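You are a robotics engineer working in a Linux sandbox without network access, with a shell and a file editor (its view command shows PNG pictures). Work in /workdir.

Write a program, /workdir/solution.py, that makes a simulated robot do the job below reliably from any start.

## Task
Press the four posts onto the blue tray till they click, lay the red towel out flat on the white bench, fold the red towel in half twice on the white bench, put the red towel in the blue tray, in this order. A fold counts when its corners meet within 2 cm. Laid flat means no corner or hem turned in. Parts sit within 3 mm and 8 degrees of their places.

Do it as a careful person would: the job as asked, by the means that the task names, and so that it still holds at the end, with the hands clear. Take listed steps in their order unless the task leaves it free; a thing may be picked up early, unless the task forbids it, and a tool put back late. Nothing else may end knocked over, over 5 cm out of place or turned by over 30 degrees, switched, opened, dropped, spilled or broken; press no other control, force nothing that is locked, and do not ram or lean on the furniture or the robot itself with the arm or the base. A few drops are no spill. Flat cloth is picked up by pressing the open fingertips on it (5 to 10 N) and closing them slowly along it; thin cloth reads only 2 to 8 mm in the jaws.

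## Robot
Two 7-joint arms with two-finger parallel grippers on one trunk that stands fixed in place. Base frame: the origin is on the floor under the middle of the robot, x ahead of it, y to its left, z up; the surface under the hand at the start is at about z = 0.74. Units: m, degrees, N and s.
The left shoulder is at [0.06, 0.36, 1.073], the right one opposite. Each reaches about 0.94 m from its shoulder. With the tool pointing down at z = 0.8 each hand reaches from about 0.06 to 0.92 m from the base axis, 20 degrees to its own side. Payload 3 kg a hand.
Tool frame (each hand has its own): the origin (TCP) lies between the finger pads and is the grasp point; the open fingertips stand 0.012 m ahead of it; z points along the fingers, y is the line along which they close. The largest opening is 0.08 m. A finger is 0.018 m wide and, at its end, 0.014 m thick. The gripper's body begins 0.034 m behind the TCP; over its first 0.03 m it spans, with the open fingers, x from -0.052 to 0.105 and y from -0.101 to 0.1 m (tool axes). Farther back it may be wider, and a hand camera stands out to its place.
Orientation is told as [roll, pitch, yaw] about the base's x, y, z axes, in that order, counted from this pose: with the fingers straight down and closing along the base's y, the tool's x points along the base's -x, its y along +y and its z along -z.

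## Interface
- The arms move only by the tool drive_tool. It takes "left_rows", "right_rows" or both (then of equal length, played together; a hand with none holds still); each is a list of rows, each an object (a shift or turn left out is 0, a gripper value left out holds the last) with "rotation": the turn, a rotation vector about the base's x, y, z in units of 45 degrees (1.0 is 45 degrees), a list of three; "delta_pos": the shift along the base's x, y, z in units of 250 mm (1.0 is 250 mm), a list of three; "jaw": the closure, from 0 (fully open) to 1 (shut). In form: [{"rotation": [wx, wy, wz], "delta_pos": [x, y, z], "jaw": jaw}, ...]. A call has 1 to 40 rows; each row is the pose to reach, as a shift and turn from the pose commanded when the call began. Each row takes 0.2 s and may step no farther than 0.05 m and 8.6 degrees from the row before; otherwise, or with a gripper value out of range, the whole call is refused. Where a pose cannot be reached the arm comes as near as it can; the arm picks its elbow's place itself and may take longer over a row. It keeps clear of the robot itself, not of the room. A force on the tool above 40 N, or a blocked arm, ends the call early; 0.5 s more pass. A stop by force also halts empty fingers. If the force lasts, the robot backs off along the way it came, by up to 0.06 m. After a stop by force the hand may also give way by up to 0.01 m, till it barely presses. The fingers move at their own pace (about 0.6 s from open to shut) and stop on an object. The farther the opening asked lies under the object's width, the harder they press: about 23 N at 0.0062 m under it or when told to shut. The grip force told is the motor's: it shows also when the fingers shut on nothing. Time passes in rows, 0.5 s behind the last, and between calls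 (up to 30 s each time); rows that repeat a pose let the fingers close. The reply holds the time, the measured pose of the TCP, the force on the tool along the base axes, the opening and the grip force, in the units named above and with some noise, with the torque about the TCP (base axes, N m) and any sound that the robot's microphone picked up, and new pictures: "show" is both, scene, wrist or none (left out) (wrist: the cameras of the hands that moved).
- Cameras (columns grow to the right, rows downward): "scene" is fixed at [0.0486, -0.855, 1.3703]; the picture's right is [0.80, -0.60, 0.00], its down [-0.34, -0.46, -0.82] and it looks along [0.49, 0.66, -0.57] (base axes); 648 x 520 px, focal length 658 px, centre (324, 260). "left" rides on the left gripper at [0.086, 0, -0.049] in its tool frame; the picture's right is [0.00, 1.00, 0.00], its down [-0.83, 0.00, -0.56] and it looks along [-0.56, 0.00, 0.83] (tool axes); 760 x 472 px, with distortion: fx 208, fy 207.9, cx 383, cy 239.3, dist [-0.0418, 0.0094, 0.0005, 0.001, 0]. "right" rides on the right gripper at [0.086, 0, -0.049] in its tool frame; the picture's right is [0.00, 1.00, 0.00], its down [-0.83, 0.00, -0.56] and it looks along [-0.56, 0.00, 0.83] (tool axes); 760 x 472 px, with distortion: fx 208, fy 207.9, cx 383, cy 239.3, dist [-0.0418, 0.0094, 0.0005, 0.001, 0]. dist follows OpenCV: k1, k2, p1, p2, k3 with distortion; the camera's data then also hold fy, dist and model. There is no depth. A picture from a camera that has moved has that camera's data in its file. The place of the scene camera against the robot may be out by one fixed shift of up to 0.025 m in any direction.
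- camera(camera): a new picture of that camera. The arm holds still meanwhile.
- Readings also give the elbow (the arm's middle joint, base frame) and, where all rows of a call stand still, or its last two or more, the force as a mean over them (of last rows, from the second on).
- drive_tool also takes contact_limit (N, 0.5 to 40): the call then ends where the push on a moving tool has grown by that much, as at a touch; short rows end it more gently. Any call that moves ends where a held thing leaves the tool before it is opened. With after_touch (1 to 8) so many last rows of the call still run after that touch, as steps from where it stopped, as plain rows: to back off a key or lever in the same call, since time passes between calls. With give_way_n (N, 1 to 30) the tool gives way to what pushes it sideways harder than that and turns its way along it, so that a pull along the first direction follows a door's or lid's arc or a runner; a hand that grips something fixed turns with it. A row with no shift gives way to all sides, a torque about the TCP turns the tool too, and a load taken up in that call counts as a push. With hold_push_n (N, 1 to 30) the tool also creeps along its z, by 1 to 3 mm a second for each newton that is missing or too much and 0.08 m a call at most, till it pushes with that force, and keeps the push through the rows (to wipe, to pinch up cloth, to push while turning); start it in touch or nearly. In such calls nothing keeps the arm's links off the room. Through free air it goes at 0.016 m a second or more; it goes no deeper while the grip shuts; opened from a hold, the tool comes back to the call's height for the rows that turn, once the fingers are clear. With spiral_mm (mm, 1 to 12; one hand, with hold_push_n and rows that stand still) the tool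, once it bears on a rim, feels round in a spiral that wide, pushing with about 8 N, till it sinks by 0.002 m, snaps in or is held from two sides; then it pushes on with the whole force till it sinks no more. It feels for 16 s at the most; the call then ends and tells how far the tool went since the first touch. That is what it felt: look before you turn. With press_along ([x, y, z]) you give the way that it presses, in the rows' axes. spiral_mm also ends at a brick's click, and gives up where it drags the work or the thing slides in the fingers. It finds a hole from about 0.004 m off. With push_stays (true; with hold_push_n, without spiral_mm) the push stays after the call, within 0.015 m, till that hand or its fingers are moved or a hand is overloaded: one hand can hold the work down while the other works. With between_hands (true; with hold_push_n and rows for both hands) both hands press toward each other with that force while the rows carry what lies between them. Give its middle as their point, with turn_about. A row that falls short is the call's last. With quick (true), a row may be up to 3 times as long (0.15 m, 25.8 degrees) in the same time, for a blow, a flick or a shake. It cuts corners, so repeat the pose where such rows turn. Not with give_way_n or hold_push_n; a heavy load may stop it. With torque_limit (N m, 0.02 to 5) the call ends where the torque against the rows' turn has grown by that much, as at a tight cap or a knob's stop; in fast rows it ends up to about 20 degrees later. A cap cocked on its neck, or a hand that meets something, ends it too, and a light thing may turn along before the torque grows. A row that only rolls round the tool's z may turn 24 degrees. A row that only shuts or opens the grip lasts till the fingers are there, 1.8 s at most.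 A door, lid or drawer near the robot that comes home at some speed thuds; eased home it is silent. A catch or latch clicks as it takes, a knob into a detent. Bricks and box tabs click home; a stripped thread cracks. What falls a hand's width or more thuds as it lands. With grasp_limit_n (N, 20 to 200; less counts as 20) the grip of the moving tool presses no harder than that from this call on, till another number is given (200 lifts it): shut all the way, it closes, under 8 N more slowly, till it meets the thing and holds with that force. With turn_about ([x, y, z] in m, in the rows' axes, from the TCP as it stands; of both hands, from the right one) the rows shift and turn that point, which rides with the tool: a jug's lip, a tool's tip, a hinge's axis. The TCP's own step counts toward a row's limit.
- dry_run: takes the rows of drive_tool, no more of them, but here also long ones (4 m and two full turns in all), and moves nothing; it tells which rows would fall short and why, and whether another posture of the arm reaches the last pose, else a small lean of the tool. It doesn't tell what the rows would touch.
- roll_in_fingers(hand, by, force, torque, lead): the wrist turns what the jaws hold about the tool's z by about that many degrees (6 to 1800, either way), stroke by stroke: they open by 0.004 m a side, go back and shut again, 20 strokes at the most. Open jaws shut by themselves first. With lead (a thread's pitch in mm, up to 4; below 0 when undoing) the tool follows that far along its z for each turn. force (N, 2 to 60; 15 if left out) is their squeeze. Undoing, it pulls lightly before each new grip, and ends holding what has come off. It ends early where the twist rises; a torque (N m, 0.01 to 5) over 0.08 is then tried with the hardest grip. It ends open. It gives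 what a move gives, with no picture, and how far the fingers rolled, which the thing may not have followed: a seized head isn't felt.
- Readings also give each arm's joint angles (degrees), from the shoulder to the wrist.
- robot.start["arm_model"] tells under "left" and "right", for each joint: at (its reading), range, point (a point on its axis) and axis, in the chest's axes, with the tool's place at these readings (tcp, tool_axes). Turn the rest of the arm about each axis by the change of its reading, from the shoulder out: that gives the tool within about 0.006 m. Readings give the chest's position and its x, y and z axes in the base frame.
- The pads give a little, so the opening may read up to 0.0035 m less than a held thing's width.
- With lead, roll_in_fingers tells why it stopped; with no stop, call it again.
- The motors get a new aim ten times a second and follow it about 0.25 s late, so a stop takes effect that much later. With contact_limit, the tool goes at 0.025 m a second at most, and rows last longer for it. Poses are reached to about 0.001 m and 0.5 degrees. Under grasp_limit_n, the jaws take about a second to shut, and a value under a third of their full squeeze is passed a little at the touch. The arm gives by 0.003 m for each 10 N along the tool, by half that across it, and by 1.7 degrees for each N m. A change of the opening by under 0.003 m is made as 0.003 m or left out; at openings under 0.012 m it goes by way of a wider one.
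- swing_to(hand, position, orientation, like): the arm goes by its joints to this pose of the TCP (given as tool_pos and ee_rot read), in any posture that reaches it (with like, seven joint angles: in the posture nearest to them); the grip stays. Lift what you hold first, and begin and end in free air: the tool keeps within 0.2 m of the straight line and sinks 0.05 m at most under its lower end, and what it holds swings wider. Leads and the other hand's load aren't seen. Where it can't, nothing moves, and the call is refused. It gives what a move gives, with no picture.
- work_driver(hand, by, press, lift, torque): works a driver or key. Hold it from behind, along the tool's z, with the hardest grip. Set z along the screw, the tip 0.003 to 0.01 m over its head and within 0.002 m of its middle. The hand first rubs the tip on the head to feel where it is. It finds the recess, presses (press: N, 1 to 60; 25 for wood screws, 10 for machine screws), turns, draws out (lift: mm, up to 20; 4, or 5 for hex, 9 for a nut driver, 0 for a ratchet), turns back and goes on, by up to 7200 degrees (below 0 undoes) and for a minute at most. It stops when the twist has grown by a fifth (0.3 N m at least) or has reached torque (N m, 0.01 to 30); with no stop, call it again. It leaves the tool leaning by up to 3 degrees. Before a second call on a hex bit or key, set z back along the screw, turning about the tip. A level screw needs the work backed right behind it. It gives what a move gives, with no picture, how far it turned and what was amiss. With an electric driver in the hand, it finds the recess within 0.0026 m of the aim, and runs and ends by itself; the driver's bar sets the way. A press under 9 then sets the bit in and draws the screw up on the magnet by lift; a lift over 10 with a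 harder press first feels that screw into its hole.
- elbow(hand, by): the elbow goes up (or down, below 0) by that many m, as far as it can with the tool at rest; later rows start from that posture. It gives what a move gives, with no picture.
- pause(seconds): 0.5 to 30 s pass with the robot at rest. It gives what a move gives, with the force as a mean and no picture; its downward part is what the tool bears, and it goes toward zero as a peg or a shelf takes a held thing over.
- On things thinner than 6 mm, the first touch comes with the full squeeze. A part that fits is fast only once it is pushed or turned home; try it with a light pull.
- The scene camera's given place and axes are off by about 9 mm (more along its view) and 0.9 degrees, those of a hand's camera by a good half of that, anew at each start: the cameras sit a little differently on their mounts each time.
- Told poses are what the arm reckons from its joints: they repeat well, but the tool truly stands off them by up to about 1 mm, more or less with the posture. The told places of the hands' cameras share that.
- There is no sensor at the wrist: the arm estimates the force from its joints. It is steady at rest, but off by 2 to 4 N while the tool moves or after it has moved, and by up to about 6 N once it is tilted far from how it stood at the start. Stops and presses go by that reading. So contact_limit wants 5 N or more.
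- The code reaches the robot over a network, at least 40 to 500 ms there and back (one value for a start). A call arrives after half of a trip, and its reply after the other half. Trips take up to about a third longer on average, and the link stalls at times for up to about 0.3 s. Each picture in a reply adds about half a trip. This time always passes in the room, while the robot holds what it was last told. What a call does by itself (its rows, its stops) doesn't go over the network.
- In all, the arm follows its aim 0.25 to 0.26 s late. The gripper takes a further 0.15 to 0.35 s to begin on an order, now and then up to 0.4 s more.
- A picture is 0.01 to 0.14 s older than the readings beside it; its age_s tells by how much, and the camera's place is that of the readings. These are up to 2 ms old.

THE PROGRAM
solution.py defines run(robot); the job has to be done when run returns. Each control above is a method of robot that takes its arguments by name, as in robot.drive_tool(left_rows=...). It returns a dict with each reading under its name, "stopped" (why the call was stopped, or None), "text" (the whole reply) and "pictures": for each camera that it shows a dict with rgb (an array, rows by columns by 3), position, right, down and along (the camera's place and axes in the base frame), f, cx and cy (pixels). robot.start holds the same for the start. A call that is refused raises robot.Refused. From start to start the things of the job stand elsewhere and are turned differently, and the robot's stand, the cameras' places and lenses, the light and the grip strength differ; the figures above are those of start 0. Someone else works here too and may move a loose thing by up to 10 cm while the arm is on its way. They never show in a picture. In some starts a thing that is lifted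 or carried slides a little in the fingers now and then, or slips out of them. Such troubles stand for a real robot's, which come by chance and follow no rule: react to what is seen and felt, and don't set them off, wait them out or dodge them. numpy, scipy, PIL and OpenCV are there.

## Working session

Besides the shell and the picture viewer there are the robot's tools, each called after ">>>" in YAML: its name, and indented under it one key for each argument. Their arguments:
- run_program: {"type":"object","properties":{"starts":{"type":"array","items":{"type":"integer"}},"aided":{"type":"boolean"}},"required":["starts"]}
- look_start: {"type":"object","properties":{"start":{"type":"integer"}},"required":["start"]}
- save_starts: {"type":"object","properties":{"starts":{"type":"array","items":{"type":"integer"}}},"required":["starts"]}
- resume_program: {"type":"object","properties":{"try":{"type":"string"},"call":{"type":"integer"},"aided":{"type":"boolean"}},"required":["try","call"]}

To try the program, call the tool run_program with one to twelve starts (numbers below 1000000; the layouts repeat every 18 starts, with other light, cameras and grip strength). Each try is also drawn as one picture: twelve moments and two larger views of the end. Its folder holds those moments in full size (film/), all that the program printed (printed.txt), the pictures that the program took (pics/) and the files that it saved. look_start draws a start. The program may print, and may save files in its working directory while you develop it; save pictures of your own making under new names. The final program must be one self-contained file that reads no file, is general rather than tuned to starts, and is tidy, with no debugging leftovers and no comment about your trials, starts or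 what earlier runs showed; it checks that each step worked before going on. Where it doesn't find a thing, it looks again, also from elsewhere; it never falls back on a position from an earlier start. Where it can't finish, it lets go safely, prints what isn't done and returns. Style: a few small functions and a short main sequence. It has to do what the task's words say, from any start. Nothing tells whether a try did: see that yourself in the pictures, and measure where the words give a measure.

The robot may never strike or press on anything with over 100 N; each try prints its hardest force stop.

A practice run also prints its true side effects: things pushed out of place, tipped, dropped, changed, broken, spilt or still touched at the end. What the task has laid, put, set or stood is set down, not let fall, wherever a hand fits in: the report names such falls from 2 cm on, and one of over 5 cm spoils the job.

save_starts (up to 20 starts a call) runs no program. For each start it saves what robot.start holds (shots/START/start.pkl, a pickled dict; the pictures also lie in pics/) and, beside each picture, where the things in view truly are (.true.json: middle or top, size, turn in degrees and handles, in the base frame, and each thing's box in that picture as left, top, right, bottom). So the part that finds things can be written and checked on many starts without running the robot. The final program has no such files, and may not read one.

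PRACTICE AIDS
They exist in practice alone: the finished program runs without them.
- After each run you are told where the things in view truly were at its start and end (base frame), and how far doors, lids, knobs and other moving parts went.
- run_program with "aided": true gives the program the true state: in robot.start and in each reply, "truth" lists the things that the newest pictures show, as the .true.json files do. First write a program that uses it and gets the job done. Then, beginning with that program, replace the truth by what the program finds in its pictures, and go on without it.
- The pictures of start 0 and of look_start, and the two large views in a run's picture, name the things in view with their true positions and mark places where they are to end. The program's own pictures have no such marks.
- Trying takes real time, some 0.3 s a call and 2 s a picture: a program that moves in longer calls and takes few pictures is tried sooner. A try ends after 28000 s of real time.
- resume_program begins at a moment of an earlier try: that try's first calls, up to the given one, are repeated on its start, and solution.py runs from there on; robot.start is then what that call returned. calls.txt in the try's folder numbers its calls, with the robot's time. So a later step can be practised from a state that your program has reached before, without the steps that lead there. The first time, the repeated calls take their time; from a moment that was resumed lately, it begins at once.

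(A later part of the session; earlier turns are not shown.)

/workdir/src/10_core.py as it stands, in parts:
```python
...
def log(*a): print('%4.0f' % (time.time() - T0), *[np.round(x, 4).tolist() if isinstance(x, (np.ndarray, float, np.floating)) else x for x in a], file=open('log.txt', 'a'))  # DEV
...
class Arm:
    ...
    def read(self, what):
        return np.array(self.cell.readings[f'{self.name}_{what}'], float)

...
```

```bash
cd /workdir; python3 dev/sm.py 065 | cut -c1-300; python3 dev/sm.py 061 | cut -c1-300; grep -n -E "HOLD|PINCH|SPAN|TOWEL|PAIRS|RECT|FAULTS" runs/080_start4/log.txt | cut -c1-330 | tail -60
```

```text
065_start135 posts@466 .22 .26 .45 .57 .97 F1 .98 F0 
   flat@1415 [340, 505, 346, 515] z[1, 3, 6, 1] F1@1645 True 03:88/88 12:7/11 
   fold2@2080 True [24, 4, 81, 22, 92, 78] max3d 93 sl sl 
   done@2612 691.0 [27, 8, 85, 18, 86, 85] max3d 88
065_start19 posts@364 .24 .35 .3 miss .37 miss .57 .98 F0 
   flat@1456 [349, 500, 355, 514] z[1, 4, 1, 1] F1@1652 True 03:16/22 12:10/10 
   fold2@2177 True [6, 4, 4, 10, 10, 1] max3d 19 sl sl 
   done@2647 690.4 [3, 6, 4, 8, 5, 3] max3d 16
065_start23 posts@326 .2 miss .41 miss .58 .86 .95 F2 .96 F0 
   flat@1417 [315, 496, 337, 502] z[1, 6, 1, 13] F1@1641 True 03:13/16 12:17/17 
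   fold2@2011 True [24, 281, 13, 264, 18, 282] max3d 282 sl sl sl sl sl
065_start26 posts@303 .2 miss miss .37 .54 miss .97 F0 
   flat@1265 [353, 494, 346, 506] z[1, 8, 2, 1] F1@1493 True 03:13/16 12:16/17 
   fold2@1710 True [73, 82, 16, 18, 78, 84] max3d 84 sl sl 
   done@2216 554.8 [17, 33, 103, 22, 91, 101] max3d 103
065_start30 posts@274 .2 miss .31 miss .57 miss .21 .23 .32 .67 miss .96 sl .95 .95 F3 .95 F2 .97 F2 .98 F2 .98 F0 
   flat@2796 [327, 499, 332, 503] z[1, 21, 4, 13] F1@2972 True 03:27/27 12:25/25
065_start35 posts@273 .24 .48 miss .35 .37 .3 miss .3 .67 .91 F3 .92 F3 .44 .59 miss
065_start36 posts@299 .22 .34 .32 .24 .24 .24 miss .27 .35 .19 .32 .33 .65 miss .94 F3 .94 F0 
   flat@2783 [342, 482, 340, 496] z[15, 1, 1, 1] F1@2978 True 03:3/3 12:14/17
065_start43 posts@242 .25 .39 .6 .45 .58 .47 .33 .48 .58 .59 .52 .4 .59 miss
065_start46 posts@313 .2 .4 .58 .96 F2 .97 F1 .98 F1 .98 F0 
   flat@1247 [353, 513, 337, 512] z[3, 1, 7, 16] F1@1465 True 03:3/3 12:11/11 
   fold2@1672 True [21, 17, 23, 10, 12, 21] max3d 27 sl sl 
   done@2110 633.1 [22, 18, 20, 6, 15, 17] max3d 28
065_start47 posts@326 .22 .22 .29 .36 .65 miss .26 .3 miss .59 .97 F0 
   flat@2173 [330, 504, 352, 511] z[10, 16, 6, 1] F1@2634 True 03:9/10 12:16/16 
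   fold2@2930 True [12, 33, 7, 21, 16, 37] max3d 38 sl
065_start49 posts@350 .21 .39 .49 .27 miss miss miss miss .26 .32 .29 .77 .52 .26 .4 miss .67
065_start50 posts@317 .23 .38 .57 .59 miss .46 .54 .43 .54 .51 .54 .96 F2
061_start18 posts@296 .22 .33 .35 .35 .35 .35 .35 .35 miss miss .28 .28 .35 .35 .35 .35 .35 .41 .56 .46 miss miss miss
061_start21 posts@387 .24 miss miss .45 .59 .97 F0 
   flat@1192 [348, 516, 334, 499] z[10, 4, 1, 2] F1@1371 True 03:11/12 12:9/9 sl 
   fold2@1595 True [10, 12, 9, 8, 19, 18] max3d 24 sl sl 
   done@1955 563.0 [12, 16, 9, 9, 22, 23] max3d 28
061_start22 posts@279 .24 miss .42 .53 .79 .97 F0 
   flat@1183 [343, 514, 344, 506] z[4, 1, 2, 7] F1@1423 True 03:22/26 12:18/22 
   fold2@1630 True [10, 21, 26, 13, 16, 10] max3d 28 sl sl 
   done@1998 515.7 [10, 26, 30, 17, 20, 18] max3d 32
061_start24 posts@399 .2 .33 .33 .35 .56 miss .94 F2 .95 F2 .98 F1 .99 F0 
   flat@1723 [343, 497, 349, 511] z[5, 21, 9, 1] F1@1912 True 03:14/15 12:15/15 
   fold2@2127 True [6, 18, 16, 14, 10, 11] max3d 22 sl sl 
   done@2420 690.9 [7, 21, 15, 16, 8, 18] max3d 23
061_start25 posts@260 .25 .33 .5 .94 F3 .95 F2 .96 F0 
   flat@1262 [350, 516, 346, 497] z[7, 1, 5, 12] F1@1457 True 03:9/9 12:20/21 
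   fold2@1654 True [23, 15, 7, 8, 24, 17] max3d 24 sl sl 
   done@1983 513.4 [22, 14, 7, 8, 24, 17] max3d 24
061_start27 
061_start28 posts@393 .2 .4 .57 .92 F2 .97 F2 miss miss miss miss .96 F2 .97 F2 miss miss miss miss .97 F2 .98 F2 miss miss miss miss .95 F4 .98 F1 miss miss miss miss .97 F1 .98 F0 
   flat@2593 [338, 511, 343, 506] z[2, 1, 1, -16] sl F1@2838 True 03:12/12 12:11/17 
   fold2@3017 True [18, 9, 7, 16, 23, 9] max3d 28 sl sl 
   done@3323 997.8 [18, 10, 4, 16, 21, 9] max3d 27
061_start29 posts@315 .22 .38 miss .57 .97 F1 .97 F1 miss .98 F0 
   flat@1321 [356, 497, 352, 508] z[1, 1, 8, 6] F1@1503 True 03:59/60 12:17/27 
   fold2@1695 True [6, 63, 61, 67, 65, 2] max3d 67 sl sl 
   done@2010 583.6 [13, 59, 65, 70, 77, 9] max3d 77
061_start31 posts@358 .21 .41 .53 miss miss miss .93 F3 .93 F3 miss miss miss miss .92 F3 .92 F3 .92 F3 .93 F3 miss miss miss miss .93 F3 .95 F3 miss miss miss miss .96 F2 .98 F0 
   flat@2990 [344, 508, 349, 510] z[7, 8, 1, 15] miss miss miss miss miss miss miss miss F1@3758 True 03:8/8 12:1/1 
   fold2@3927 True [5, 4, 10, 3, 11, 8] max3d 13 sl sl sl sl
061_start32 posts@297 .23 .34 .54 miss miss .5 .96 F2 .97 F2 .91 F4 .92 F4 .99 F0 
   flat@2123 [339, 509, 348, 506] z[9, 12, 3, 8] F1@2327 True 03:21/21 12:32/38 
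   fold2@2545 True [9, 42, 19, 47, 16, 34] max3d 47 sl miss sl 
   done@3029 816.8 [7, 42, 27, 45, 24, 32] max3d 45
061_start33 posts@312 .23 .45 .79 .97 F0 
   flat@992 [346, 477, 350, 514] z[4, 16, 7, 1] F1@1198 True 03:10/15 12:11/13 
   fold2@1395 True [14, 9, 6, 16, 12, 14] max3d 16 sl sl 
   done@1708 523.0 [10, 6, 5, 14, 10, 11] max3d 16
061_start34 posts@332 .23 .28 .29 .46 miss .88 F4 .89 F4 .71 miss miss .87 .92 F2 .94 F2 .88 .97 F0 
   flat@2476 [342, 497, 345, 507] z[9, 1, 7, 2] F1@2657 True 03:15/17 12:5/18 
   fold2@2851 True [14, 18, 2, 5, 15, 18] max3d 20 sl sl 
   done@3068 894.7 [15, 18, 3, 3, 17, 20] max3d 20
300:1140 TOWEL seen [[0.378, 0.226, 0.743], [0.623, 0.064, 0.761], [0.876, 0.491, 0.743], [0.672, 0.649, 0.749]] 0.89 0.764 {}
301:1140 RECT [0.3065, 0.5096, 0.3139, 0.5003] 0.9061 [0.0, 0.0018, 0.0015, 0.0018]
302:1140 FAULTS 0 4
304:1140 HOLD ['left'] [0.8598, 0.4582, 0.0, 10.5347] [0.8992, 0.4655, 0.003, 10.5347] None
306:1141 HOLD ['right'] [0.8598, 0.4582, 0.0, 10.5347] [0.8992, 0.4655, 0.003, 10.5347] None
309:1141 HOLD ['left'] [0.6778, 0.5845, 0.0, 100.5347] [0.6704, 0.6239, 0.003, 100.5347] [0.0]
311:1141 HOLD ['right'] [0.6778, 0.5845, 0.0, 100.5347] [0.6704, 0.6239, 0.003, 100.5347] None
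322:1176 HOLD ['left'] [0.4365, 0.235, 0.0, 190.5347] [0.3971, 0.2277, 0.003, 190.5347] [1.2268]
325:1176 HOLD ['right'] [0.4365, 0.235, 0.0, 190.5347] [0.3971, 0.2277, 0.003, 190.5347] [0.0]
338:1206 HOLD ['left'] [0.6299, 0.1122, 0.0, -79.4653] [0.6372, 0.0729, 0.003, -79.4653] [0.0]
341:1206 HOLD ['right'] [0.6299, 0.1122, 0.0, -79.4653] [0.6372, 0.0729, 0.003, -79.4653] [0.0]
358:1254 TOWEL seen [[0.378, 0.227, 0.743], [0.633, 0.054, 0.76], [0.874, 0.492, 0.743], [0.67, 0.653, 0.745]] 0.91 0.76 {}
359:1254 RECT [0.3077, 0.5106, 0.3208, 0.5058] 0.9222 [0.0, 0.0021, 0.0013, 0.0]
360:1254 FAULTS 1 4
363:1255 HOLD ['right', 'left'] [0.5628, 0.409, 0.0, -34.2754] [0.683, 0.3395, 0.003, 0.0] [0.0, 0.4392]
380:1321 PINCH ['right', 'left'] [0.0027, 0.0]
390:1374 PINCH ['left'] [0.0025]
393:1394 TOWEL hung [[0.308, 0.09, 1.084], [0.328, 0.084, 0.764], [0.346, 0.593, 0.763], [0.307, 0.592, 1.082]] 0.13 1.09 {}
419:1505 TOWEL seen [[0.726, 0.107, 0.76], [0.457, 0.072, 0.741], [0.444, 0.584, 0.741], [0.684, 0.608, 0.752]] 0.85 0.76 {}
420:1505 RECT [0.2969, 0.5133, 0.2988, 0.507] 0.8724 [0.0, 0.0096, 0.0002, 0.0]
421:1505 FAULTS 2 4
424:1505 HOLD ['left'] [0.6565, 0.5587, 0.0, 50.0425] [0.6822, 0.5894, 0.003, 50.0425] [0.0]
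426:1505 HOLD ['right'] [0.6565, 0.5587, 0.0, 50.0425] [0.6822, 0.5894, 0.003, 50.0425] None
437:1542 HOLD ['left'] [0.4451, 0.543, 0.0, 140.0425] [0.4144, 0.5687, 0.003, 140.0425] [0.6]
439:1542 HOLD ['right'] [0.4451, 0.543, 0.0, 140.0425] [0.4144, 0.5687, 0.003, 140.0425] None
450:1575 HOLD ['left'] [0.4803, 0.116, 0.0, 230.0425] [0.4546, 0.0853, 0.003, 230.0425] [0.0563]
453:1575 HOLD ['right'] [0.4803, 0.116, 0.0, 230.0425] [0.4546, 0.0853, 0.003, 230.0425] [0.0]
466:1609 HOLD ['left'] [0.6931, 0.1382, 0.0, -39.9575] [0.7238, 0.1125, 0.003, -39.9575] [0.5256]
469:1609 HOLD ['right'] [0.6931, 0.1382, 0.0, -39.9575] [0.7238, 0.1125, 0.003, -39.9575] [0.2653]
483:1647 TOWEL seen [[0.714, 0.104, 0.759], [0.456, 0.08, 0.741], [0.442, 0.591, 0.742], [0.682, 0.606, 0.753]] 0.84 0.759 {}
484:1647 RECT [0.2918, 0.5104, 0.2995, 0.5085] 0.8692 [0.0007, 0.0041, 0.0008, 0.0011]
485:1647 PAIRS [(0.91, [[0.43, 0.07], [0.7, 0.61]], False), (3.1, [[0.43, 0.07], [0.41, 0.6]], False), (3.35, [[0.73, 0.09], [0.7, 0.61]], False), (0.76, [[0.73, 0.09], [0.41, 0.6]], False)]
488:1648 HOLD ['right', 'left'] [0.699, 0.3494, 0.0, 2.8486] [0.683, 0.3395, 0.003, 0.0] [1.2024, 0.9308]
491:1649 HOLD ['right', 'left'] [0.699, 0.3494, 0.0, 2.8486] [0.7375, 0.3128, 0.003, -15.0] [1.2196, 0.0]
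508:1822 PINCH ['right', 'left'] [0.0018, 0.0022]
513:1867 SPAN 0.5044
514:1867 TOWEL hung [[0.274, 0.191, 1.121], [0.316, 0.173, 0.782], [0.435, 0.667, 0.779], [0.411, 0.676, 1.128]] 0.11 1.128 {}
529:1954 TOWEL seen [[0.675, 0.085, 0.769], [0.413, 0.132, 0.741], [0.568, 0.617, 0.741], [0.802, 0.546, 0.761]] 0.83 0.769 {}
530:1954 RECT [0.302, 0.5154, 0.294, 0.485] 0.8566 [0.0, 0.0089, 0.0013, 0.0]
531:1954 PAIRS [(1.96, [[0.68, 0.07], [0.82, 0.54]], False), (0.6, [[0.68, 0.07], [0.55, 0.64]], False), (0.86, [[0.82, 0.54], [0.4, 0.13]], False), (2.91, [[0.55, 0.64], [0.4, 0.13]], False)]
534:1955 HOLD ['right', 'left'] [0.4824, 0.3785, 0.0, -16.1452] [0.683, 0.3395, 0.003, 0.0] [0.1235, 0.8565]
551:2124 PINCH ['right', 'left'] [0.0023, 0.0034]
556:2153 SPAN 0.5195
557:2153 TOWEL hung [[0.262, 0.118, 0.801], [0.263, 0.089, 1.088], [0.278, 0.602, 1.102], [0.285, 0.626, 0.828]] 0.08 1.124 {}
569:2217 TOWEL seen [[0.44, 0.099, 0.741], [0.66, 0.084, 0.746], [0.686, 0.575, 0.743], [0.487, 0.608, 0.743]] 0.78 0.759 {}
570:2217 RECT [0.2606, 0.5109, 0.2785, 0.5056] 0.7994 [0.0, 0.0069, 0.0027, 0.0032]
571:2217 PAIRS [(0.6, [[0.42, 0.09], [0.72, 0.59]], False), (2.99, [[0.42, 0.09], [0.45, 0.6]], False), (0.68, [[0.68, 0.07], [0.72, 0.59]], False), (0.54, [[0.68, 0.07], [0.45, 0.6]], False)]
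574:2218 HOLD ['right', 'left'] [0.4505, 0.3466, 0.0, -3.7829] [0.683, 0.3395, 0.003, 0.0] [0.1804, 0.8812]
591:2373 PINCH ['right', 'left'] [0.0038, 0.0023]
596:2411 SPAN 0.4896
597:2411 TOWEL hung [[0.269, 0.103, 1.109], [0.29, 0.096, 0.828], [0.306, 0.599, 0.845], [0.277, 0.593, 1.115]] 0.16 1.122 {}
609:2520 TOWEL seen [[0.689, 0.089, 0.741], [0.479, 0.097, 0.741], [0.471, 0.601, 0.741], [0.695, 0.587, 0.748]] 0.72 0.763 {}
610:2520 RECT [0.2525, 0.5117, 0.2507, 0.4904] 0.7377 [0.0021, 0.0031, 0.0039, 0.0054]
611:2520 PAIRS [(0.55, [[0.45, 0.08], [0.71, 0.59]], False), (3.06, [[0.45, 0.08], [0.46, 0.61]], False), (-2.56, [[0.69, 0.07], [0.71, 0.59]], True), (0.5, [[0.69, 0.07], [0.46, 0.61]], False)]
614:2521 HOLD ['right', 'left'] [0.4685, 0.3458, 0.0, -1.1518] [0.683, 0.3395, 0.003, 0.0] [0.1102, 0.8265]
631:2642 PINCH ['right', 'left'] [0.0036, 0.002]
636:2686 SPAN 0.5033
637:2686 TOWEL hung [[0.298, 0.097, 0.823], [0.275, 0.1, 1.1], [0.263, 0.602, 1.094], [0.302, 0.601, 0.837]] 0.11 1.122 {}
670:    arm.move([[*arm.pose[:2], PINCH_Z, *arm.pose[3:]]], contact_limit=8)
687:    arm.move([[*arm.pose[:2], PINCH_Z, *arm.pose[3:]]], contact_limit=8)
```

```bash
cd /workdir; diff dev/src_078/10_core.py src/10_core.py; diff dev/src_078/40_outline.py src/40_outline.py; cat dev/ps.py; cat dev/pv.py
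```

```text
5a6
> import copy
25c26,27
< T0, LIMIT = time.time(), [3000]  # DEV
---
> PLAID, STRIPE = 0.049, 0.015  # the pitch and width of its white stripes; each of its midlines is the edge of one
> T0, LIMIT = time.time(), [2700]  # DEV
302c304
<             extra = [l for l in reply['text'].split('\n') if not l.startswith(('left', 'right', 'chest', 'time_s'))]  # DEV
---
>             extra = [l for l in reply['text'].split('\n') if not l.startswith(('left', 'right', 'chest', 'time_s', 'stops so'))]  # DEV
40a41,50
>     def stripe_near(self, spot, way, length):
>         """How far from a spot, going one way, the middle of the nearest white stripe lies; judged over a length of it."""
>         ahead, aside = ((self.origin + PIXEL * np.argwhere(self.stripes) - spot) @ spin(way)).T
>         slopes = (self.stripes[self.stripes != 0] * np.exp(-1j * np.radians(way))).real
>         wave = slopes * np.exp(2j * np.pi * ahead / PLAID - (ahead / PLAID) ** 2 - (2 * aside / length) ** 2)
>         return np.angle(wave.sum() / 1j) * PLAID / (2 * np.pi)
> 
>     def off_rim(self, spot):
>         return np.linalg.norm(self.rim - spot, axis=1).min()
> 
46,47c56
<         ahead, behind = (np.roll(rim, shift, 0) - rim for shift in (-18, 18))
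<         angles = (bearing(behind.T) - bearing(ahead.T)) % 360
---
>         angles = np.mean([(bearing((np.roll(rim, far, 0) - rim).T) - bearing((np.roll(rim, -far, 0) - rim).T)) % 360 for far in (16, 30)], 0)
49c58
<         for k in np.flatnonzero((angles < 130) & (angles == minimum_filter1d(angles, 31, mode='wrap'))):
---
>         for k in np.flatnonzero((angles < 135) & (angles == minimum_filter1d(angles, 31, mode='wrap'))):
exec(open('/workdir/dev/off.py').read())
# ps.py run 'start:from' ... : rectified 'seen' states
ims=[];labs=[]; cols=int(sys.argv[2])
for arg in sys.argv[3:]:
    st,a=arg.split(':'); d='/workdir/runs/%s_start%s'%(sys.argv[1],st); L=open(d+'/log.txt').read().split('\n'); seen=[]
    for i,l in enumerate(L):
        if 'TOWEL seen' in l:
            k=[x for x in L[:i] if ' kept ' in x][-1].split(); nxt=[x for x in L[i+1:] if 'TOWEL seen' in x][:1]; j=L.index(nxt[0],i+1) if nxt else len(L)
            H=[x for x in L[i:j] if ' HOLD ' in x and 'None' not in x]
            seen.append((int(k[2]),k[3],l.split(']] ')[1].split()[0],'W' if any('FAULTS' in x and int(x.split()[2])%2==0 for x in L[i:j]) else 'T' if any('FAULTS' in x for x in L[i:j]) else ''))
    for n,nm,op,tag in seen[int(a):int(a)+cols]:
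        v=load(d+'/p%03d_%s.pkl'%(n,nm)); C=truthc(v); im,to=rect(v,C[:,:2].mean(0),(.25,.33),.0015); marks(im,to,v); ims.append(im); labs.append(f'{st} p{n} {op} {tag}')
    while len(ims)%cols: ims.append(np.zeros_like(ims[0])); labs.append('')
w=1560//cols; save(ims,cols,w,w*3//4,labs)
exec(open('/workdir/dev/off.py').read())
d=sorted(glob.glob('/workdir/runs/*'))[-1] if len(sys.argv)<4 else glob.glob('/workdir/runs/'+sys.argv[3]+'*')[0]
fs=sorted(glob.glob(d+'/p*.pkl')); sel=eval(sys.argv[1]); cols=int(sys.argv[2])
fs=[f for f in fs if int(f.split('/')[-1][1:4]) in sel]; ims=[]
for f in fs:
    v=load(f); im=np.ascontiguousarray(v.picture['rgb'][...,::-1]); im=cv2.resize(im,None,fx=2,fy=2,interpolation=cv2.INTER_CUBIC); c=truthc(v)
    if c is not None:
        for k,p in enumerate(v.pixels(c)): u=tuple((2*p+.5).round().astype(int).clip(-5000,5000).tolist()); cv2.circle(im,u,4,(0,255,0),1); cv2.putText(im,str(k),(u[0]+5,u[1]+5),0,.6,(255,255,0),2)
    ims.append(im[0:750,0:1000] if 'scene' in f else im[330:810,446:1086] if v.pose[2]<.9 else im[100:760,320:1200])
w=1560//cols; save(ims,cols,w,w*3//4,[f.split('/')[-1][:-4] for f in fs])
```

```bash
cd /workdir; cat > dev/tA2.py <<'E'
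import sys,glob,re,ast,numpy as np
for d in sorted(glob.glob('/workdir/runs/06[15]_*')+glob.glob('/workdir/runs/080_*')):
    L=open(d+'/log.txt').read().split('\n')
    idx=[i for i,l in enumerate(L) if 'TOWEL seen' in l]
    def tr(l): m=re.search(r'(\[\[.*\]\]) (\S+)',l); return np.array(ast.literal_eval(m.group(1))),float(m.group(2))
    for a,b in zip(idx,idx[1:]):
        c0,o0=tr(L[a]); c1,o1=tr(L[b]); seg=L[a:b]
        if any('STAGE flat' in l for l in L[:b]): break
        if o1<.75 or not any('SPAN' in l for l in seg): continue
        k=[i for i,l in enumerate(seg) if 'SPAN' in l][0]
        P=lambda l:np.array(ast.literal_eval(re.search(r'(\[[^\]]*\])',l).group(1)))
        after=[l for l in seg[k:] if re.search(r' t \S+ (left|right)',l)]
        before=[l for l in seg[:k] if re.search(r' t \S+ (left|right)',l)]
        ends={('left' in l):P(l) for l in after[:2]}
        if len(ends)<2: continue
        hm=(ends[0]+ends[1])[:2]/2; face=hm-c1[:,:2].mean(0)
        held=np.argsort(np.linalg.norm(c1[:,:2]-hm,axis=1))
        rect=[l for l in L[b:b+3] if 'RECT' in l]
        W=re.search(r'\[(.*?)\]',rect[0]).group(1) if rect else ''
        u=face/np.linalg.norm(face)
        # same face?
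        print(d.split('/')[-1],o0,o1,'face %4.0f'%np.degrees(np.arctan2(face[1],face[0])),'hand x',hm.round(2),'held fwd',(1000*(c1[held[:2],:2]-hm)@u).round(),'z',(1000*(c1[held[:2],2]-.74)).round(),'free',(1000*(c1[held[2:],:2]-hm)@u).round(),'z',(1000*(c1[held[2:],2]-.74)).round(),W, 'tilt',ends[0][3:].round(),ends[1][3:].round())
E
python3 dev/tA2.py | cut -c1-260
```

```text
061_start21 0.59 0.97 face  173 hand x [0.35 0.29] held fwd [22. 25.] z [ 2. 10.] free [-312. -324.] z [1. 4.] 0.3487, 0.4881, 0.3497, 0.511 tilt [37. -0.] [96. -0.]
061_start22 0.53 0.79 face  173 hand x [0.38 0.35] held fwd [-48. -26.] z [ 6. 22.] free [-202. -296.] z [ 1. 13.] 0.3022, 0.4902, 0.2509, 0.5066 tilt [61. -0.] [225.   0.]
061_start22 0.79 0.97 face  -11 hand x [0.71 0.31] held fwd [19. 20.] z [7. 4.] free [-323. -325.] z [1. 2.] 0.3442, 0.5062, 0.3387, 0.4937 tilt [115.  -3.] [226.  11.]
061_start24 0.56 0.94 face  -12 hand x [0.7  0.28] held fwd [11. -2.] z [4. 2.] free [-241. -353.] z [1. 1.] 0.3529, 0.5065, 0.3146, 0.4923 tilt [106.  -3.] [45. -7.]
061_start25 0.5 0.94 face   -5 hand x [0.81 0.23] held fwd [37.  3.] z [13. 19.] free [-317. -309.] z [1. 1.] 0.3256, 0.5074, 0.3521, 0.4706 tilt [-16. -23.] [262.   6.]
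061_start28 0.57 0.92 face  170 hand x [0.44 0.22] held fwd [-53.  47.] z [3. 1.] free [-301. -308.] z [1. 1.] 0.3543, 0.4907, 0.3002, 0.5136 tilt [-11.   0.] [339.   0.]
061_start29 0.57 0.97 face -180 hand x [0.45 0.2 ] held fwd [46. 12.] z [7. 9.] free [-306. -334.] z [4. 1.] 0.3512, 0.4918, 0.348, 0.5033 tilt [400.   0.] [239.  -4.]
061_start31 0.53 0.93 face  172 hand x [0.35 0.3 ] held fwd [21.  6.] z [1. 8.] free [-286. -335.] z [1. 1.] 0.316, 0.468, 0.3563, 0.5081 tilt [38. -0.] [242.  -1.]
061_start32 0.5 0.96 face    7 hand x [0.75 0.18] held fwd [54. 16.] z [12. 17.] free [-282. -310.] z [3. 1.] 0.3494, 0.5065, 0.3165, 0.5053 tilt [-210.   13.] [248.   2.]
061_start33 0.45 0.79 face  -16 hand x [0.8  0.15] held fwd [-62.  48.] z [1. 1.] free [-199. -276.] z [4. 1.]  tilt [72. -9.] [313. -19.]
061_start33 0.79 0.97 face -175 hand x [0.43 0.14] held fwd [ 35. -13.] z [ 7. 16.] free [-312. -359.] z [1. 4.] 0.3465, 0.4881, 0.3504, 0.5054 tilt [42. -0.] [346.   0.]
061_start34 0.46 0.88 face  166 hand x [0.44 0.23] held fwd [ 19. -10.] z [ 5. 30.] free [-297. -280.] z [1. 1.] 0.3246, 0.4767, 0.3042, 0.5104 tilt [52.  0.] [213.   0.]
061_start34 0.71 0.87 face  165 hand x [0.44 0.23] held fwd [ 56. -34.] z [1. 1.] free [-289. -287.] z [ 1. 12.] 0.3428, 0.4902, 0.2797, 0.5082 tilt [29. -0.] [328.   0.]
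061_start34 0.87 0.92 face  -13 hand x [0.77 0.2 ] held fwd [52.  1.] z [1. 7.] free [-237. -337.] z [1. 1.] 0.3493, 0.5085, 0.2993, 0.4917 tilt [123.   2.] [ 32. -18.]
061_start34 0.88 0.97 face  174 hand x [0.44 0.23] held fwd [33.  6.] z [7. 1.] free [-312. -337.] z [2. 9.] 0.3448, 0.4948, 0.3487, 0.5153 tilt [34.  0.] [333.  -0.]
065_start135 0.57 0.97 face  173 hand x [0.39 0.16] held fwd [ 18. -23.] z [ 6. 12.] free [-325. -354.] z [1. 1.] 0.3554, 0.4943, 0.3489, 0.5072 tilt [390.   0.] [345.   1.]
065_start19 0.57 0.98 face  172 hand x [0.43 0.27] held fwd [19. 13.] z [1. 4.] free [-337. -336.] z [1. 1.] 0.3521, 0.4947, 0.3469, 0.5083 tilt [33. -1.] [346.   0.]
065_start23 0.58 0.86 face -179 hand x [0.34 0.32] held fwd [-2. 59.] z [1. 5.] free [-255. -292.] z [1. 4.] 0.2743, 0.4946, 0.3616, 0.5101 tilt [42. -0.] [58.  3.]
065_start23 0.86 0.95 face   -9 hand x [0.67 0.28] held fwd [42. 18.] z [1. 6.] free [-290. -295.] z [ 1. 13.] 0.3385, 0.5103, 0.3363, 0.4904 tilt [123.  -0.] [36. -0.]
065_start26 0.54 0.97 face  -20 hand x [0.75 0.21] held fwd [56. -3.] z [8. 2.] free [-293. -347.] z [1. 1.] 0.3504, 0.4971, 0.3567, 0.4983 tilt [126.   2.] [282.  -2.]
065_start30 0.67 0.96 face -174 hand x [0.4  0.26] held fwd [39. 13.] z [15.  1.] free [-297. -324.] z [4. 1.] 0.3364, 0.4878, 0.3561, 0.5081 tilt [54. -0.] [335.   0.]
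065_start35 0.67 0.91 face   -9 hand x [0.73 0.19] held fwd [-12.  26.] z [1. 5.] free [-289. -306.] z [25. 20.] 0.3462, 0.4713, 0.3368, 0.5079 tilt [139.   4.] [213.   8.]
065_start36 0.65 0.94 face  166 hand x [0.39 0.2 ] held fwd [49. -6.] z [1. 1.] free [-290. -341.] z [15.  1.] 0.3341, 0.4797, 0.3488, 0.5013 tilt [24. -0.] [327.   0.]
065_start46 0.58 0.96 face    0 hand x [0.78 0.22] held fwd [22. 16.] z [1. 8.] free [-278. -330.] z [1. 7.] 0.3459, 0.5038, 0.3322, 0.4965 tilt [102.  -6.] [229.   9.]
065_start47 0.59 0.97 face  -12 hand x [0.8  0.18] held fwd [22. 18.] z [16.  6.] free [-308. -335.] z [10.  1.] 0.3524, 0.5084, 0.3492, 0.494 tilt [127.   4.] [268.   3.]
065_start49 0.29 0.77 face   -9 hand x [0.67 0.24] held fwd [41. -8.] z [9. 3.] free [-296. -188.] z [10.  7.] 0.3592, 0.4575, 0.3081, 0.4445 tilt [379.  -5.] [38. -0.]
065_start50 0.54 0.96 face    3 hand x [0.75 0.2 ] held fwd [ 5. 25.] z [1. 6.] free [-299. -327.] z [20.  4.] 0.3469, 0.5062, 0.3495, 0.4911 tilt [121.   2.] [226.   4.]
080_start0 0.59 0.88 face  -32 hand x [0.72 0.05] held fwd [-6. 26.] z [26. 19.] free [-285. -275.] z [2. 7.] 0.3046, 0.5059, 0.316, 0.4901 tilt [59.  0.] [312. -22.]
080_start10 0.56 0.82 face   -6 hand x [0.79 0.22] held fwd [-72.  17.] z [ 5. 30.] free [-242. -261.] z [14.  1.] 0.2618, 0.5078, 0.3076, 0.4993 tilt [ 46. -26.] [279.  -3.]
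080_start12 0.34 0.77 face    7 hand x [0.73 0.28] held fwd [-10.  62.] z [ 1. 11.] free [-273. -207.] z [9. 3.]  tilt [ 59. -20.] [266.   1.]
080_start16 0.4 0.84 face   -2 hand x [0.74 0.22] held fwd [-39. -12.] z [ 7. 17.] free [-254. -291.] z [1. 1.] 0.3009, 0.5058, 0.2908, 0.4906 tilt [ 65. -15.] [291.   0.]
080_start16 0.84 0.79 face   -4 hand x [0.73 0.22] held fwd [ 11. -38.] z [10.  8.] free [-220. -266.] z [1. 1.] 0.2542, 0.5088, 0.2906, 0.4975 tilt [ 57. -16.] [315.  -1.]
080_start16 0.79 0.79 face   -2 hand x [0.74 0.22] held fwd [-30. -15.] z [3. 8.] free [-247. -229.] z [1. 1.] 0.2477, 0.5136, 0.295, 0.4815 tilt [ 47. -18.] [326.  -1.]
080_start16 0.79 0.75 face   -7 hand x [0.74 0.22] held fwd [ 18. -54.] z [11.  4.] free [-252. -248.] z [1. 1.] 0.2315, 0.5055, 0.2961, 0.5096 tilt [ 52. -17.] [301.  -1.]
080_start16 0.75 0.79 face   -3 hand x [0.74 0.22] held fwd [-42.  16.] z [ 5. 23.] free [-243. -261.] z [1. 1.] 0.265, 0.5122, 0.2889, 0.4853 tilt [ 51. -18.] [328.  -2.]
080_start16 0.79 0.81 face    3 hand x [0.74 0.22] held fwd [ -2. -14.] z [15. 10.] free [-258. -289.] z [1. 1.] 0.2765, 0.5036, 0.3062, 0.4967 tilt [ 53. -17.] [315.  -1.]
080_start16 0.81 0.76 face   -1 hand x [0.73 0.22] held fwd [-18.  -0.] z [ 2. 11.] free [-235. -219.] z [8. 1.] 0.2495, 0.5123, 0.2762, 0.486 tilt [ 49. -18.] [331.  -2.]
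080_start3 0.59 0.89 face  -14 hand x [0.69 0.24] held fwd [-26.  11.] z [17. 21.] free [-291. -297.] z [1. 1.] 0.3246, 0.5064, 0.3083, 0.4923 tilt [33. -2.] [99.  1.]
080_start4 0.58 0.89 face  -37 hand x [0.75 0.27] held fwd [ 23. -29.] z [21.  3.] free [-271. -286.] z [3. 9.] 0.3065, 0.5096, 0.3139, 0.5003 tilt [ 28. -11.] [319. -22.]
080_start4 0.84 0.83 face  -15 hand x [0.74 0.31] held fwd [-2.  3.] z [29. 21.] free [-242. -267.] z [1. 1.] 0.302, 0.5154, 0.294, 0.485 tilt [150.   8.] [ 31. -22.]
080_start4 0.83 0.78 face   -1 hand x [0.68 0.34] held fwd [ -1. -19.] z [3. 6.] free [-201. -239.] z [3. 1.] 0.2606, 0.5109, 0.2785, 0.5056 tilt [ 55. -22.] [115.  -0.]
080_start5 0.59 0.86 face  -18 hand x [0.69 0.24] held fwd [ -4. -19.] z [10. 20.] free [-277. -297.] z [1. 1.] 0.2982, 0.5028, 0.3097, 0.4844 tilt [393.  -2.] [297.  -1.]
080_start5 0.81 0.76 face  -15 hand x [0.69 0.24] held fwd [-35. -40.] z [3. 3.] free [-238. -256.] z [6. 1.] 0.2546, 0.5065, 0.2677, 0.4895 tilt [42.  0.] [290.  -1.]
080_start5 0.76 0.75 face   -9 hand x [0.69 0.24] held fwd [ -4. -22.] z [ 6. 16.] free [-208. -242.] z [1. 1.] 0.2655, 0.5035, 0.2518, 0.5023 tilt [45. -1.] [306.  -3.]
080_start6 0.71 0.8 face  -19 hand x [0.75 0.27] held fwd [-4.  8.] z [1. 1.] free [-263. -286.] z [ 4. 10.] 0.2814, 0.4922, 0.3324, 0.4767 tilt [ 92. -12.] [ 31. -18.]
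080_start6 0.8 0.84 face  -10 hand x [0.7  0.32] held fwd [ 28. -35.] z [16. 12.] free [-279. -271.] z [13. 11.] 0.2599, 0.5116, 0.3178, 0.4925 tilt [ 52. -22.] [310.   0.]
080_start6 0.84 0.81 face    1 hand x [0.7  0.32] held fwd [-14. -10.] z [ 8. 22.] free [-246. -283.] z [2. 1.] 0.2781, 0.5118, 0.2929, 0.4827 tilt [ 47. -22.] [312.   0.]
080_start6 0.81 0.81 face   -2 hand x [0.7  0.32] held fwd [-27.   3.] z [ 4. 15.] free [-251. -277.] z [5. 8.] 0.2609, 0.5084, 0.3066, 0.4959 tilt [ 41. -22.] [308.   0.]
080_start6 0.81 0.81 face    1 hand x [0.69 0.32] held fwd [-20.   4.] z [ 3. 25.] free [-246. -278.] z [1. 1.] 0.2779, 0.5048, 0.2866, 0.4794 tilt [ 46. -22.] [311.   0.]
080_start6 0.81 0.76 face   -3 hand x [0.7  0.32] held fwd [ -3. -34.] z [7. 4.] free [-208. -253.] z [1. 1.] 0.2468, 0.5109, 0.2835, 0.4955 tilt [ 39. -22.] [313.   0.]
080_start7 0.59 0.95 face    3 hand x [0.82 0.21] held fwd [-27.  38.] z [15. 15.] free [-278. -349.] z [24.  8.] 0.3361, 0.5093, 0.354, 0.4886 tilt [ -4. -22.] [259.   7.]
080_start8 0.58 0.88 face   -4 hand x [0.73 0.22] held fwd [ 1. -3.] z [27. 27.] free [-272. -297.] z [5. 1.] 0.3092, 0.5071, 0.3041, 0.4867 tilt [ 41. -20.] [306.  -0.]
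080_start8 0.81 0.76 face    5 hand x [0.73 0.22] held fwd [24. -9.] z [3. 8.] free [-147. -285.] z [ 1. 11.] 0.2184, 0.5056, 0.297, 0.4959 tilt [ 63. -16.] [310.  -1.]
080_start8 0.76 0.87 face   -8 hand x [0.73 0.22] held fwd [-89.  49.] z [2. 1.] free [-235. -287.] z [1. 1.]  tilt [ 60. -15.] [305.  -1.]
080_start8 0.87 0.81 face    3 hand x [0.73 0.22] held fwd [-16. -42.] z [ 3. 16.] free [-272. -271.] z [3. 1.] 0.2942, 0.5115, 0.2797, 0.4897 tilt [ 53. -19.] [292.   0.]
080_start8 0.81 0.92 face   -2 hand x [0.73 0.22] held fwd [-39.  15.] z [5. 4.] free [-241. -336.] z [1. 7.] 0.2929, 0.5056, 0.3538, 0.4849 tilt [ 52. -18.] [308.  -0.]
080_start9 0.41 0.98 face    2 hand x [0.73 0.15] held fwd [31.  2.] z [ 2. 14.] free [-318. -336.] z [1. 1.] 0.3494, 0.5035, 0.3483, 0.499 tilt [442.  -8.] [49.  2.]
```

```bash
cd /workdir; cat dev/src_078/70_fold.py | sed -n 45,200p; grep -n -E "STAGE|HOLD|PINCH|TOWEL|RECT|STRIPE|ASTRAY|kept|AIM" runs/080_start9/log.txt | cut -c1-260 | awk -F: '$1>0' | sed -n '/STAGE flat/,$p' | head -70
```

```text
    """The best hold on an end's two corners to lift it till half of the towel hangs, and carry it over; or None.
    The hands pull the towel back as they lift it, if that brings the other end into better reach."""
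    facing, half = bearing(pair[1].tip - pair[0].tip) + 90, size[1] / 2 - FLAP
    steps = [(0, half + .03), (half + .03) * heading(60), (half, .07), (1.43 * half, .004 if size is TOWEL else .008)]
    places, holds = sorted(scoops(pair), key=lambda place: place[0].tip @ heading(50)), []
    for pull in pulls:
        hold = Hold(cell, dict(zip((cell.right, cell.left), places)), facing)
        crease = hold.start[:2] + np.array([(.05 - pull, across * size[0]) for across in (-.5, 0, .5)]) @ spin(facing).T
        stations = [hold.start + [0, 0, .03, 0], *(hold.start + [*((ahead - pull) * heading(facing)), height, 0] for ahead, height in steps)]
        if room_for(cell, crease) > 0 and hold.plan(np.array(stations)):
            holds.append((hold.cost + 5 * pull, hold))
    return min(holds, key=lambda option: option[0], default=(0, None))[1]


def room_for(cell, spots):
    """How far spots stay on the free part of the bench."""
    return np.min([cell.beside_tray(spots) - .015, cell.before_leaflet(spots, BENCH) - .005, spots[..., 0] - cell.front], axis=(0, -1))


def place_for_fold(cell, towel, size, ends):
    """The nearest place in which the towel can be folded well from one of its ends, and the turn that it needs; or None."""
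    places, lies = [], ends if size is TOWEL else range(-90, 270, 10)
    for x, y, lie in itertools.product(np.arange(.14, .33, .02), np.arange(.3, .65, .03), lies):
        middle = np.array([cell.front + x, cell.tray[1] + y])
        tips = middle + (ROUND * size[::-1] / 2) @ spin(lie).T
        if room_for(cell, middle + (SQUARE * size[::-1]) @ spin(lie).T) > .01 and -20 < wrap(2 * lie + 90) / 2 + 45 < 110:
            hands = np.array([sorted(middle + (ahead * size[1] * heading(lie) + np.outer([-.5, .5], size[0] * heading(lie + 90))),
                                     key=lambda spot: spot @ heading(50)) for ahead in (.4, -.25)])
            cost = strain(cell.right, hands[:, 0]).sum() + strain(cell.left, hands[:, 1]).sum()
            turn = min((wrap(lie - end) for end in ends), key=abs)
            places.append((cost + 4 * np.linalg.norm(middle - towel.middle) + abs(turn) / 60, middle, turn, tips))
    for _, middle, turn, tips in sorted(places, key=lambda place: place[0])[:40]:
        hold = hold_for_fold(cell, [Corner(tip, 0, 0, 1) for tip in tips[:2]], size, (0, .1))
        if hold and hold.cost < 2.2:
            return middle, turn
    return None


def meet_corners(hold, creased):
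    """The poses in which the hands are to come down, by the corners that their cameras show below.
    A creased side stands up from the bench, and so tells wrongly how far aside it lies."""
    station, ahead, aside = hold.stations[-1], {}, []
    turn = spin(station[3])
    for arm, grip in hold.grips.items():
        spot, slant = carried(arm, grip, hold.start, [station])[0][:2], wrap(hold.corners[arm].outward - station[3])
        expected = spot + turn @ (spin(slant) @ hold.pinches[arm].shut * [1, -1] - [.009, 0])
        below = Outline(hold.cell, arm.look(), spot).corner_near(expected, station[3] + slant / 3, .09)
        log('BELOW', arm.name, below and below.tip, below and (below.tip - expected) @ turn, below and below.blunt)  # DEV
        if below:
            ahead[arm], shift = (below.tip - expected) @ turn
            aside += [shift] if creased is None or heading(hold.corners[arm].outward) @ heading(creased) < 0 else []
    shifts = {arm: turn @ [ahead.get(arm, sum(ahead.values())), np.mean(aside or [0])] for arm in hold.grips}
    return {arm: carried(arm, grip, hold.start, [station + [*shifts[arm], 0, 0]])[0] for arm, grip in hold.grips.items()}


def carry_over(hold, creased):
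    """Bring the held end down on the other one. Tells whether it stayed in the hands."""
    cell, ahead = hold.cell, np.array([*heading(hold.start[3]), 0, 0, 0])
    towel_truth(cell, 'taken')  # DEV
    hold.follow(hold.stations[:2], .14)
    held = hold.follow(hold.stations[2:-1], .14)
    ends = meet_corners(hold, creased)
    towel_truth(cell, 'near')  # DEV
    cell.drive({arm: [raised(end - .02 * ahead, .025), end] for arm, end in ends.items()}, speed=.1, ease=3)
    for a in hold.grips: a.look()  # DEV
    towel_truth(cell, 'landed')  # DEV
    hold.unroll()
    for a in hold.grips: a.look()  # DEV
    towel_truth(cell, 'unrolled')  # DEV
    return held


def fold_towel(cell, towel, size, lie, ends=(0, 180)):
    """Fold the towel in half, by the end that its long axis points to (0) or by the other (180).
    Returns its outline and the direction from its middle to the crease, or None."""
    for attempt in range(6):
        lie, corners = axis_near(towel, lie), towel.as_rectangle(size, .04)
        if corners is None:
            return None
        pairs = {end: max(corners[:2], corners[2:], key=lambda pair: pair[0].tip @ heading(lie + end)) for end in ends}
        holds = {end: hold for end in ends if (hold := hold_for_fold(cell, pairs[end], size))}
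        if attempt < 2 and all(hold.cost > 2.5 for hold in holds.values()) or not holds:
            place = place_for_fold(cell, towel, size, [lie + end for end in ends])
            log('PLACE', place)  # DEV
            if place is not None:
                towel, lie = shift_towel(cell, towel, lie, *place)
                continue
        if not holds:
            if size is TOWEL:
                turn_over(cell, towel, corners)
            return None
        end = min(holds, key=lambda end: holds[end].cost)
        hold = holds[end]
        if hold.take():
            held = carry_over(hold, None if size is TOWEL else lie - 90)
            towel = look_at_towel(cell, hold.stations[-1, :2] + (FLAP - size[1] / 4) * heading(hold.start[3]), .33)
            return (towel, lie + end) if held and towel.as_rectangle(HALF if size is TOWEL else QUARTER, .03) else None
        towel = look_at_towel(cell, towel.middle)
    return None


439:1513 STAGE flat 512.1
440:1513 RECT [0.3494, 0.5035, 0.3483, 0.499] 1.0008 [0.006, 0.0017, 0.0, 0.0035]
441:1513 STRIPE 92.6398 0.0095
442:1513 STRIPE -87.3602 -0.0095
443:1513 STRIPE 272.6398 -0.0095
444:1513 STRIPE 92.6398 0.0095
447:1515 HOLD ['right', 'left'] [0.5744, 0.1461, 0.0, -87.3602] [0.5807, -0.0162, 0.006, -75.0] [0.0757, 1.3532]
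451:1528 kept 43 right
452:1528 AIM ends right [0.0064, 0.0007, 0.0011]
453:1528 ASTRAY right -0.0015 0.003
454:1530 kept 44 left
455:1530 AIM ends left [0.0022, 0.0089, 0.002]
456:1530 ASTRAY left -0.0045 -0.003
467:1619 PINCH ['right', 'left'] [0.003, 0.0027]
468:1619 TOWEL taken [[0.768, -0.076, 0.741], [0.416, -0.099, 0.741], [0.38, 0.379, 0.741], [0.727, 0.391, 0.753]] 0.93 0.765 {}
471:1639 TOWEL hung [[0.659, 0.379, 0.777], [0.33, 0.272, 0.779], [0.314, 0.294, 0.778], [0.646, 0.4, 0.781]] 0.07 1.036 {'03': 25, '12': 27}
474:1652 kept 45 scene
475:1652 TOWEL laid -75.0 [[0.705, 0.257, 0.743], [0.36, 0.171, 0.741], [0.35, 0.172, 0.742], [0.692, 0.256, 0.755]] 0.5 0.764 {'03': 13, '12': 10}
478:1671 kept 46 right
479:1673 kept 47 left
484:1684 kept 48 left
487:1688 kept 49 left
488:1688 TOWEL seen [[0.705, 0.257, 0.743], [0.36, 0.17, 0.741], [0.351, 0.171, 0.742], [0.691, 0.256, 0.755]] 0.51 0.761 {'03': 14, '12': 9}
489:1688 RECT [0.2532, 0.3643, 0.2468, 0.3534] 1.0221 [0.0066, 0.0105, 0.0005, 0.0]
490:1688 STAGE fold1 True 569.1
491:1688 RECT [0.2532, 0.3643, 0.2468, 0.3534] 1.0221 [0.0066, 0.0105, 0.0005, 0.0]
492:1688 STRIPE 194.6677 0.0082
493:1688 STRIPE 14.6677 -0.0082
496:1689 HOLD ['right', 'left'] [0.5577, 0.0956, 0.0, 194.6677] [0.481, 0.012, 0.006, 195.0] [0.0, 0.1274]
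499:1698 kept 50 right
500:1698 AIM ends right [0.004, 0.008, 0.0014]
501:1698 ASTRAY right -0.0029 0
502:1700 kept 51 left
503:1700 AIM ends left [0.0035, 0.0099, 0.0005]
504:1700 ASTRAY left 0.0033 0
515:1816 PINCH ['right', 'left'] [0.0042, 0.0105]
516:1816 TOWEL taken [[0.688, 0.236, 0.745], [0.386, 0.154, 0.741], [0.38, 0.156, 0.742], [0.671, 0.238, 0.754]] 0.41 0.806 {'03': 17, '12': 6}
521:1886 TOWEL hung [[0.635, 0.079, 0.741], [0.575, 0.017, 0.742], [0.595, 0.147, 0.774], [0.597, 0.159, 0.794]] 0.09 0.968 {'01': 86, '02': 79, '03': 89, '23': 12}
524:1924 kept 52 scene
525:1924 TOWEL first 195.0 [[0.494, 0.007, 0.744], [0.541, -0.051, 0.741], [0.526, 0.13, 0.741], [0.596, 0.147, 0.752]] 0.22 0.787 {'01': 75, '23': 72}
528:1975 TOWEL hung [[0.475, 0.001, 0.745], [0.499, -0.075, 0.742], [0.476, 0.123, 0.773], [0.502, 0.133, 0.793]] 0.11 0.967 {'01': 80, '23': 28}
531:2008 kept 53 scene
532:2008 TOWEL reverse 375.0 [[0.611, -0.012, 0.744], [0.54, -0.042, 0.742], [0.473, 0.111, 0.741], [0.504, 0.116, 0.741]] 0.23 0.792 {'01': 77, '23': 31}
535:2056 TOWEL hung [[0.626, 0.021, 0.743], [0.581, -0.046, 0.742], [0.582, 0.149, 0.784], [0.592, 0.158, 0.805]] 0.09 0.979 {'01': 81, '23': 13}
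538:2089 kept 54 scene
539:2089 TOWEL high 195.0 [[0.49, -0.001, 0.741], [0.505, -0.047, 0.741], [0.555, 0.14, 0.741], [0.597, 0.152, 0.75]] 0.22 0.788 {'01': 48, '23': 44}
542:2127 TOWEL hung [[0.46, -0.021, 0.741], [0.457, -0.066, 0.741], [0.478, 0.122, 0.787], [0.5, 0.132, 0.805]] 0.11 0.979 {'01': 45, '23': 24}
545:2145 kept 55 scene
546:2145 TOWEL highrev 375.0 [[0.629, 0.005, 0.741], [0.553, -0.023, 0.742], [0.471, 0.104, 0.741], [0.493, 0.112, 0.741]] 0.23 0.793 {'01': 81, '23': 23}
549:2178 TOWEL hung [[0.666, 0.023, 0.741], [0.589, -0.002, 0.741], [0.569, 0.148, 0.774], [0.592, 0.158, 0.791]] 0.09 0.967 {'01': 81, '23': 25}
552:2202 kept 56 scene
553:2202 TOWEL laid 195.0 [[0.481, -0.037, 0.741], [0.493, -0.045, 0.746], [0.556, 0.134, 0.741], [0.599, 0.154, 0.744]] 0.22 0.786 {'01': 14, '23': 47}
556:2246 kept 57 right
557:2247 kept 58 left
562:2255 kept 59 left
563:2255 TOWEL seen [[0.481, -0.036, 0.741], [0.493, -0.046, 0.745], [0.554, 0.135, 0.741], [0.595, 0.157, 0.744]] 0.23 0.786 {'01': 16, '23': 47}
564:2255 RECT [0.1585, 0.2345, 0.1903, 0.2525] 0.9824 [0.0, 0.0002, 0.0027, 0.0182]
565:2255 STAGE fold2 True 642.1
568:2258 kept 60 right
584:2332 kept 61 left
585:2333 TOWEL seen [[0.563, -0.131, 0.741], [0.576, -0.141, 0.742], [0.639, 0.039, 0.741], [0.681, 0.059, 0.745]] 0.23 0.781 {'01': 16, '23': 47}
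588:2336 kept 62 right
591:2336 RECT [0.1499, 0.2402, 0.1842, 0.2691] 0.9776 [0.0, 0.0016, 0.0011, 0.0226]
594:2336 HOLD ['right'] [0.5738, -0.1985, 0.0, 245.4455] [0.4065, -0.4999, 0.018, 244.2299] [1.3733]
598:2344 kept 63 right
599:2345 AIM right 0 [0.0012, -0.0026] 0.0031
607:2404 PINCH ['right'] [0.0039]
608:2406 kept 64 scene
609:2406 TOWEL taken [[0.562, -0.131, 0.741], [0.575, -0.142, 0.743], [0.637, 0.036, 0.741], [0.679, 0.056, 0.745]] 0.22 0.786 {'01': 17, '23': 47}
611:2431 kept 65 scene
```

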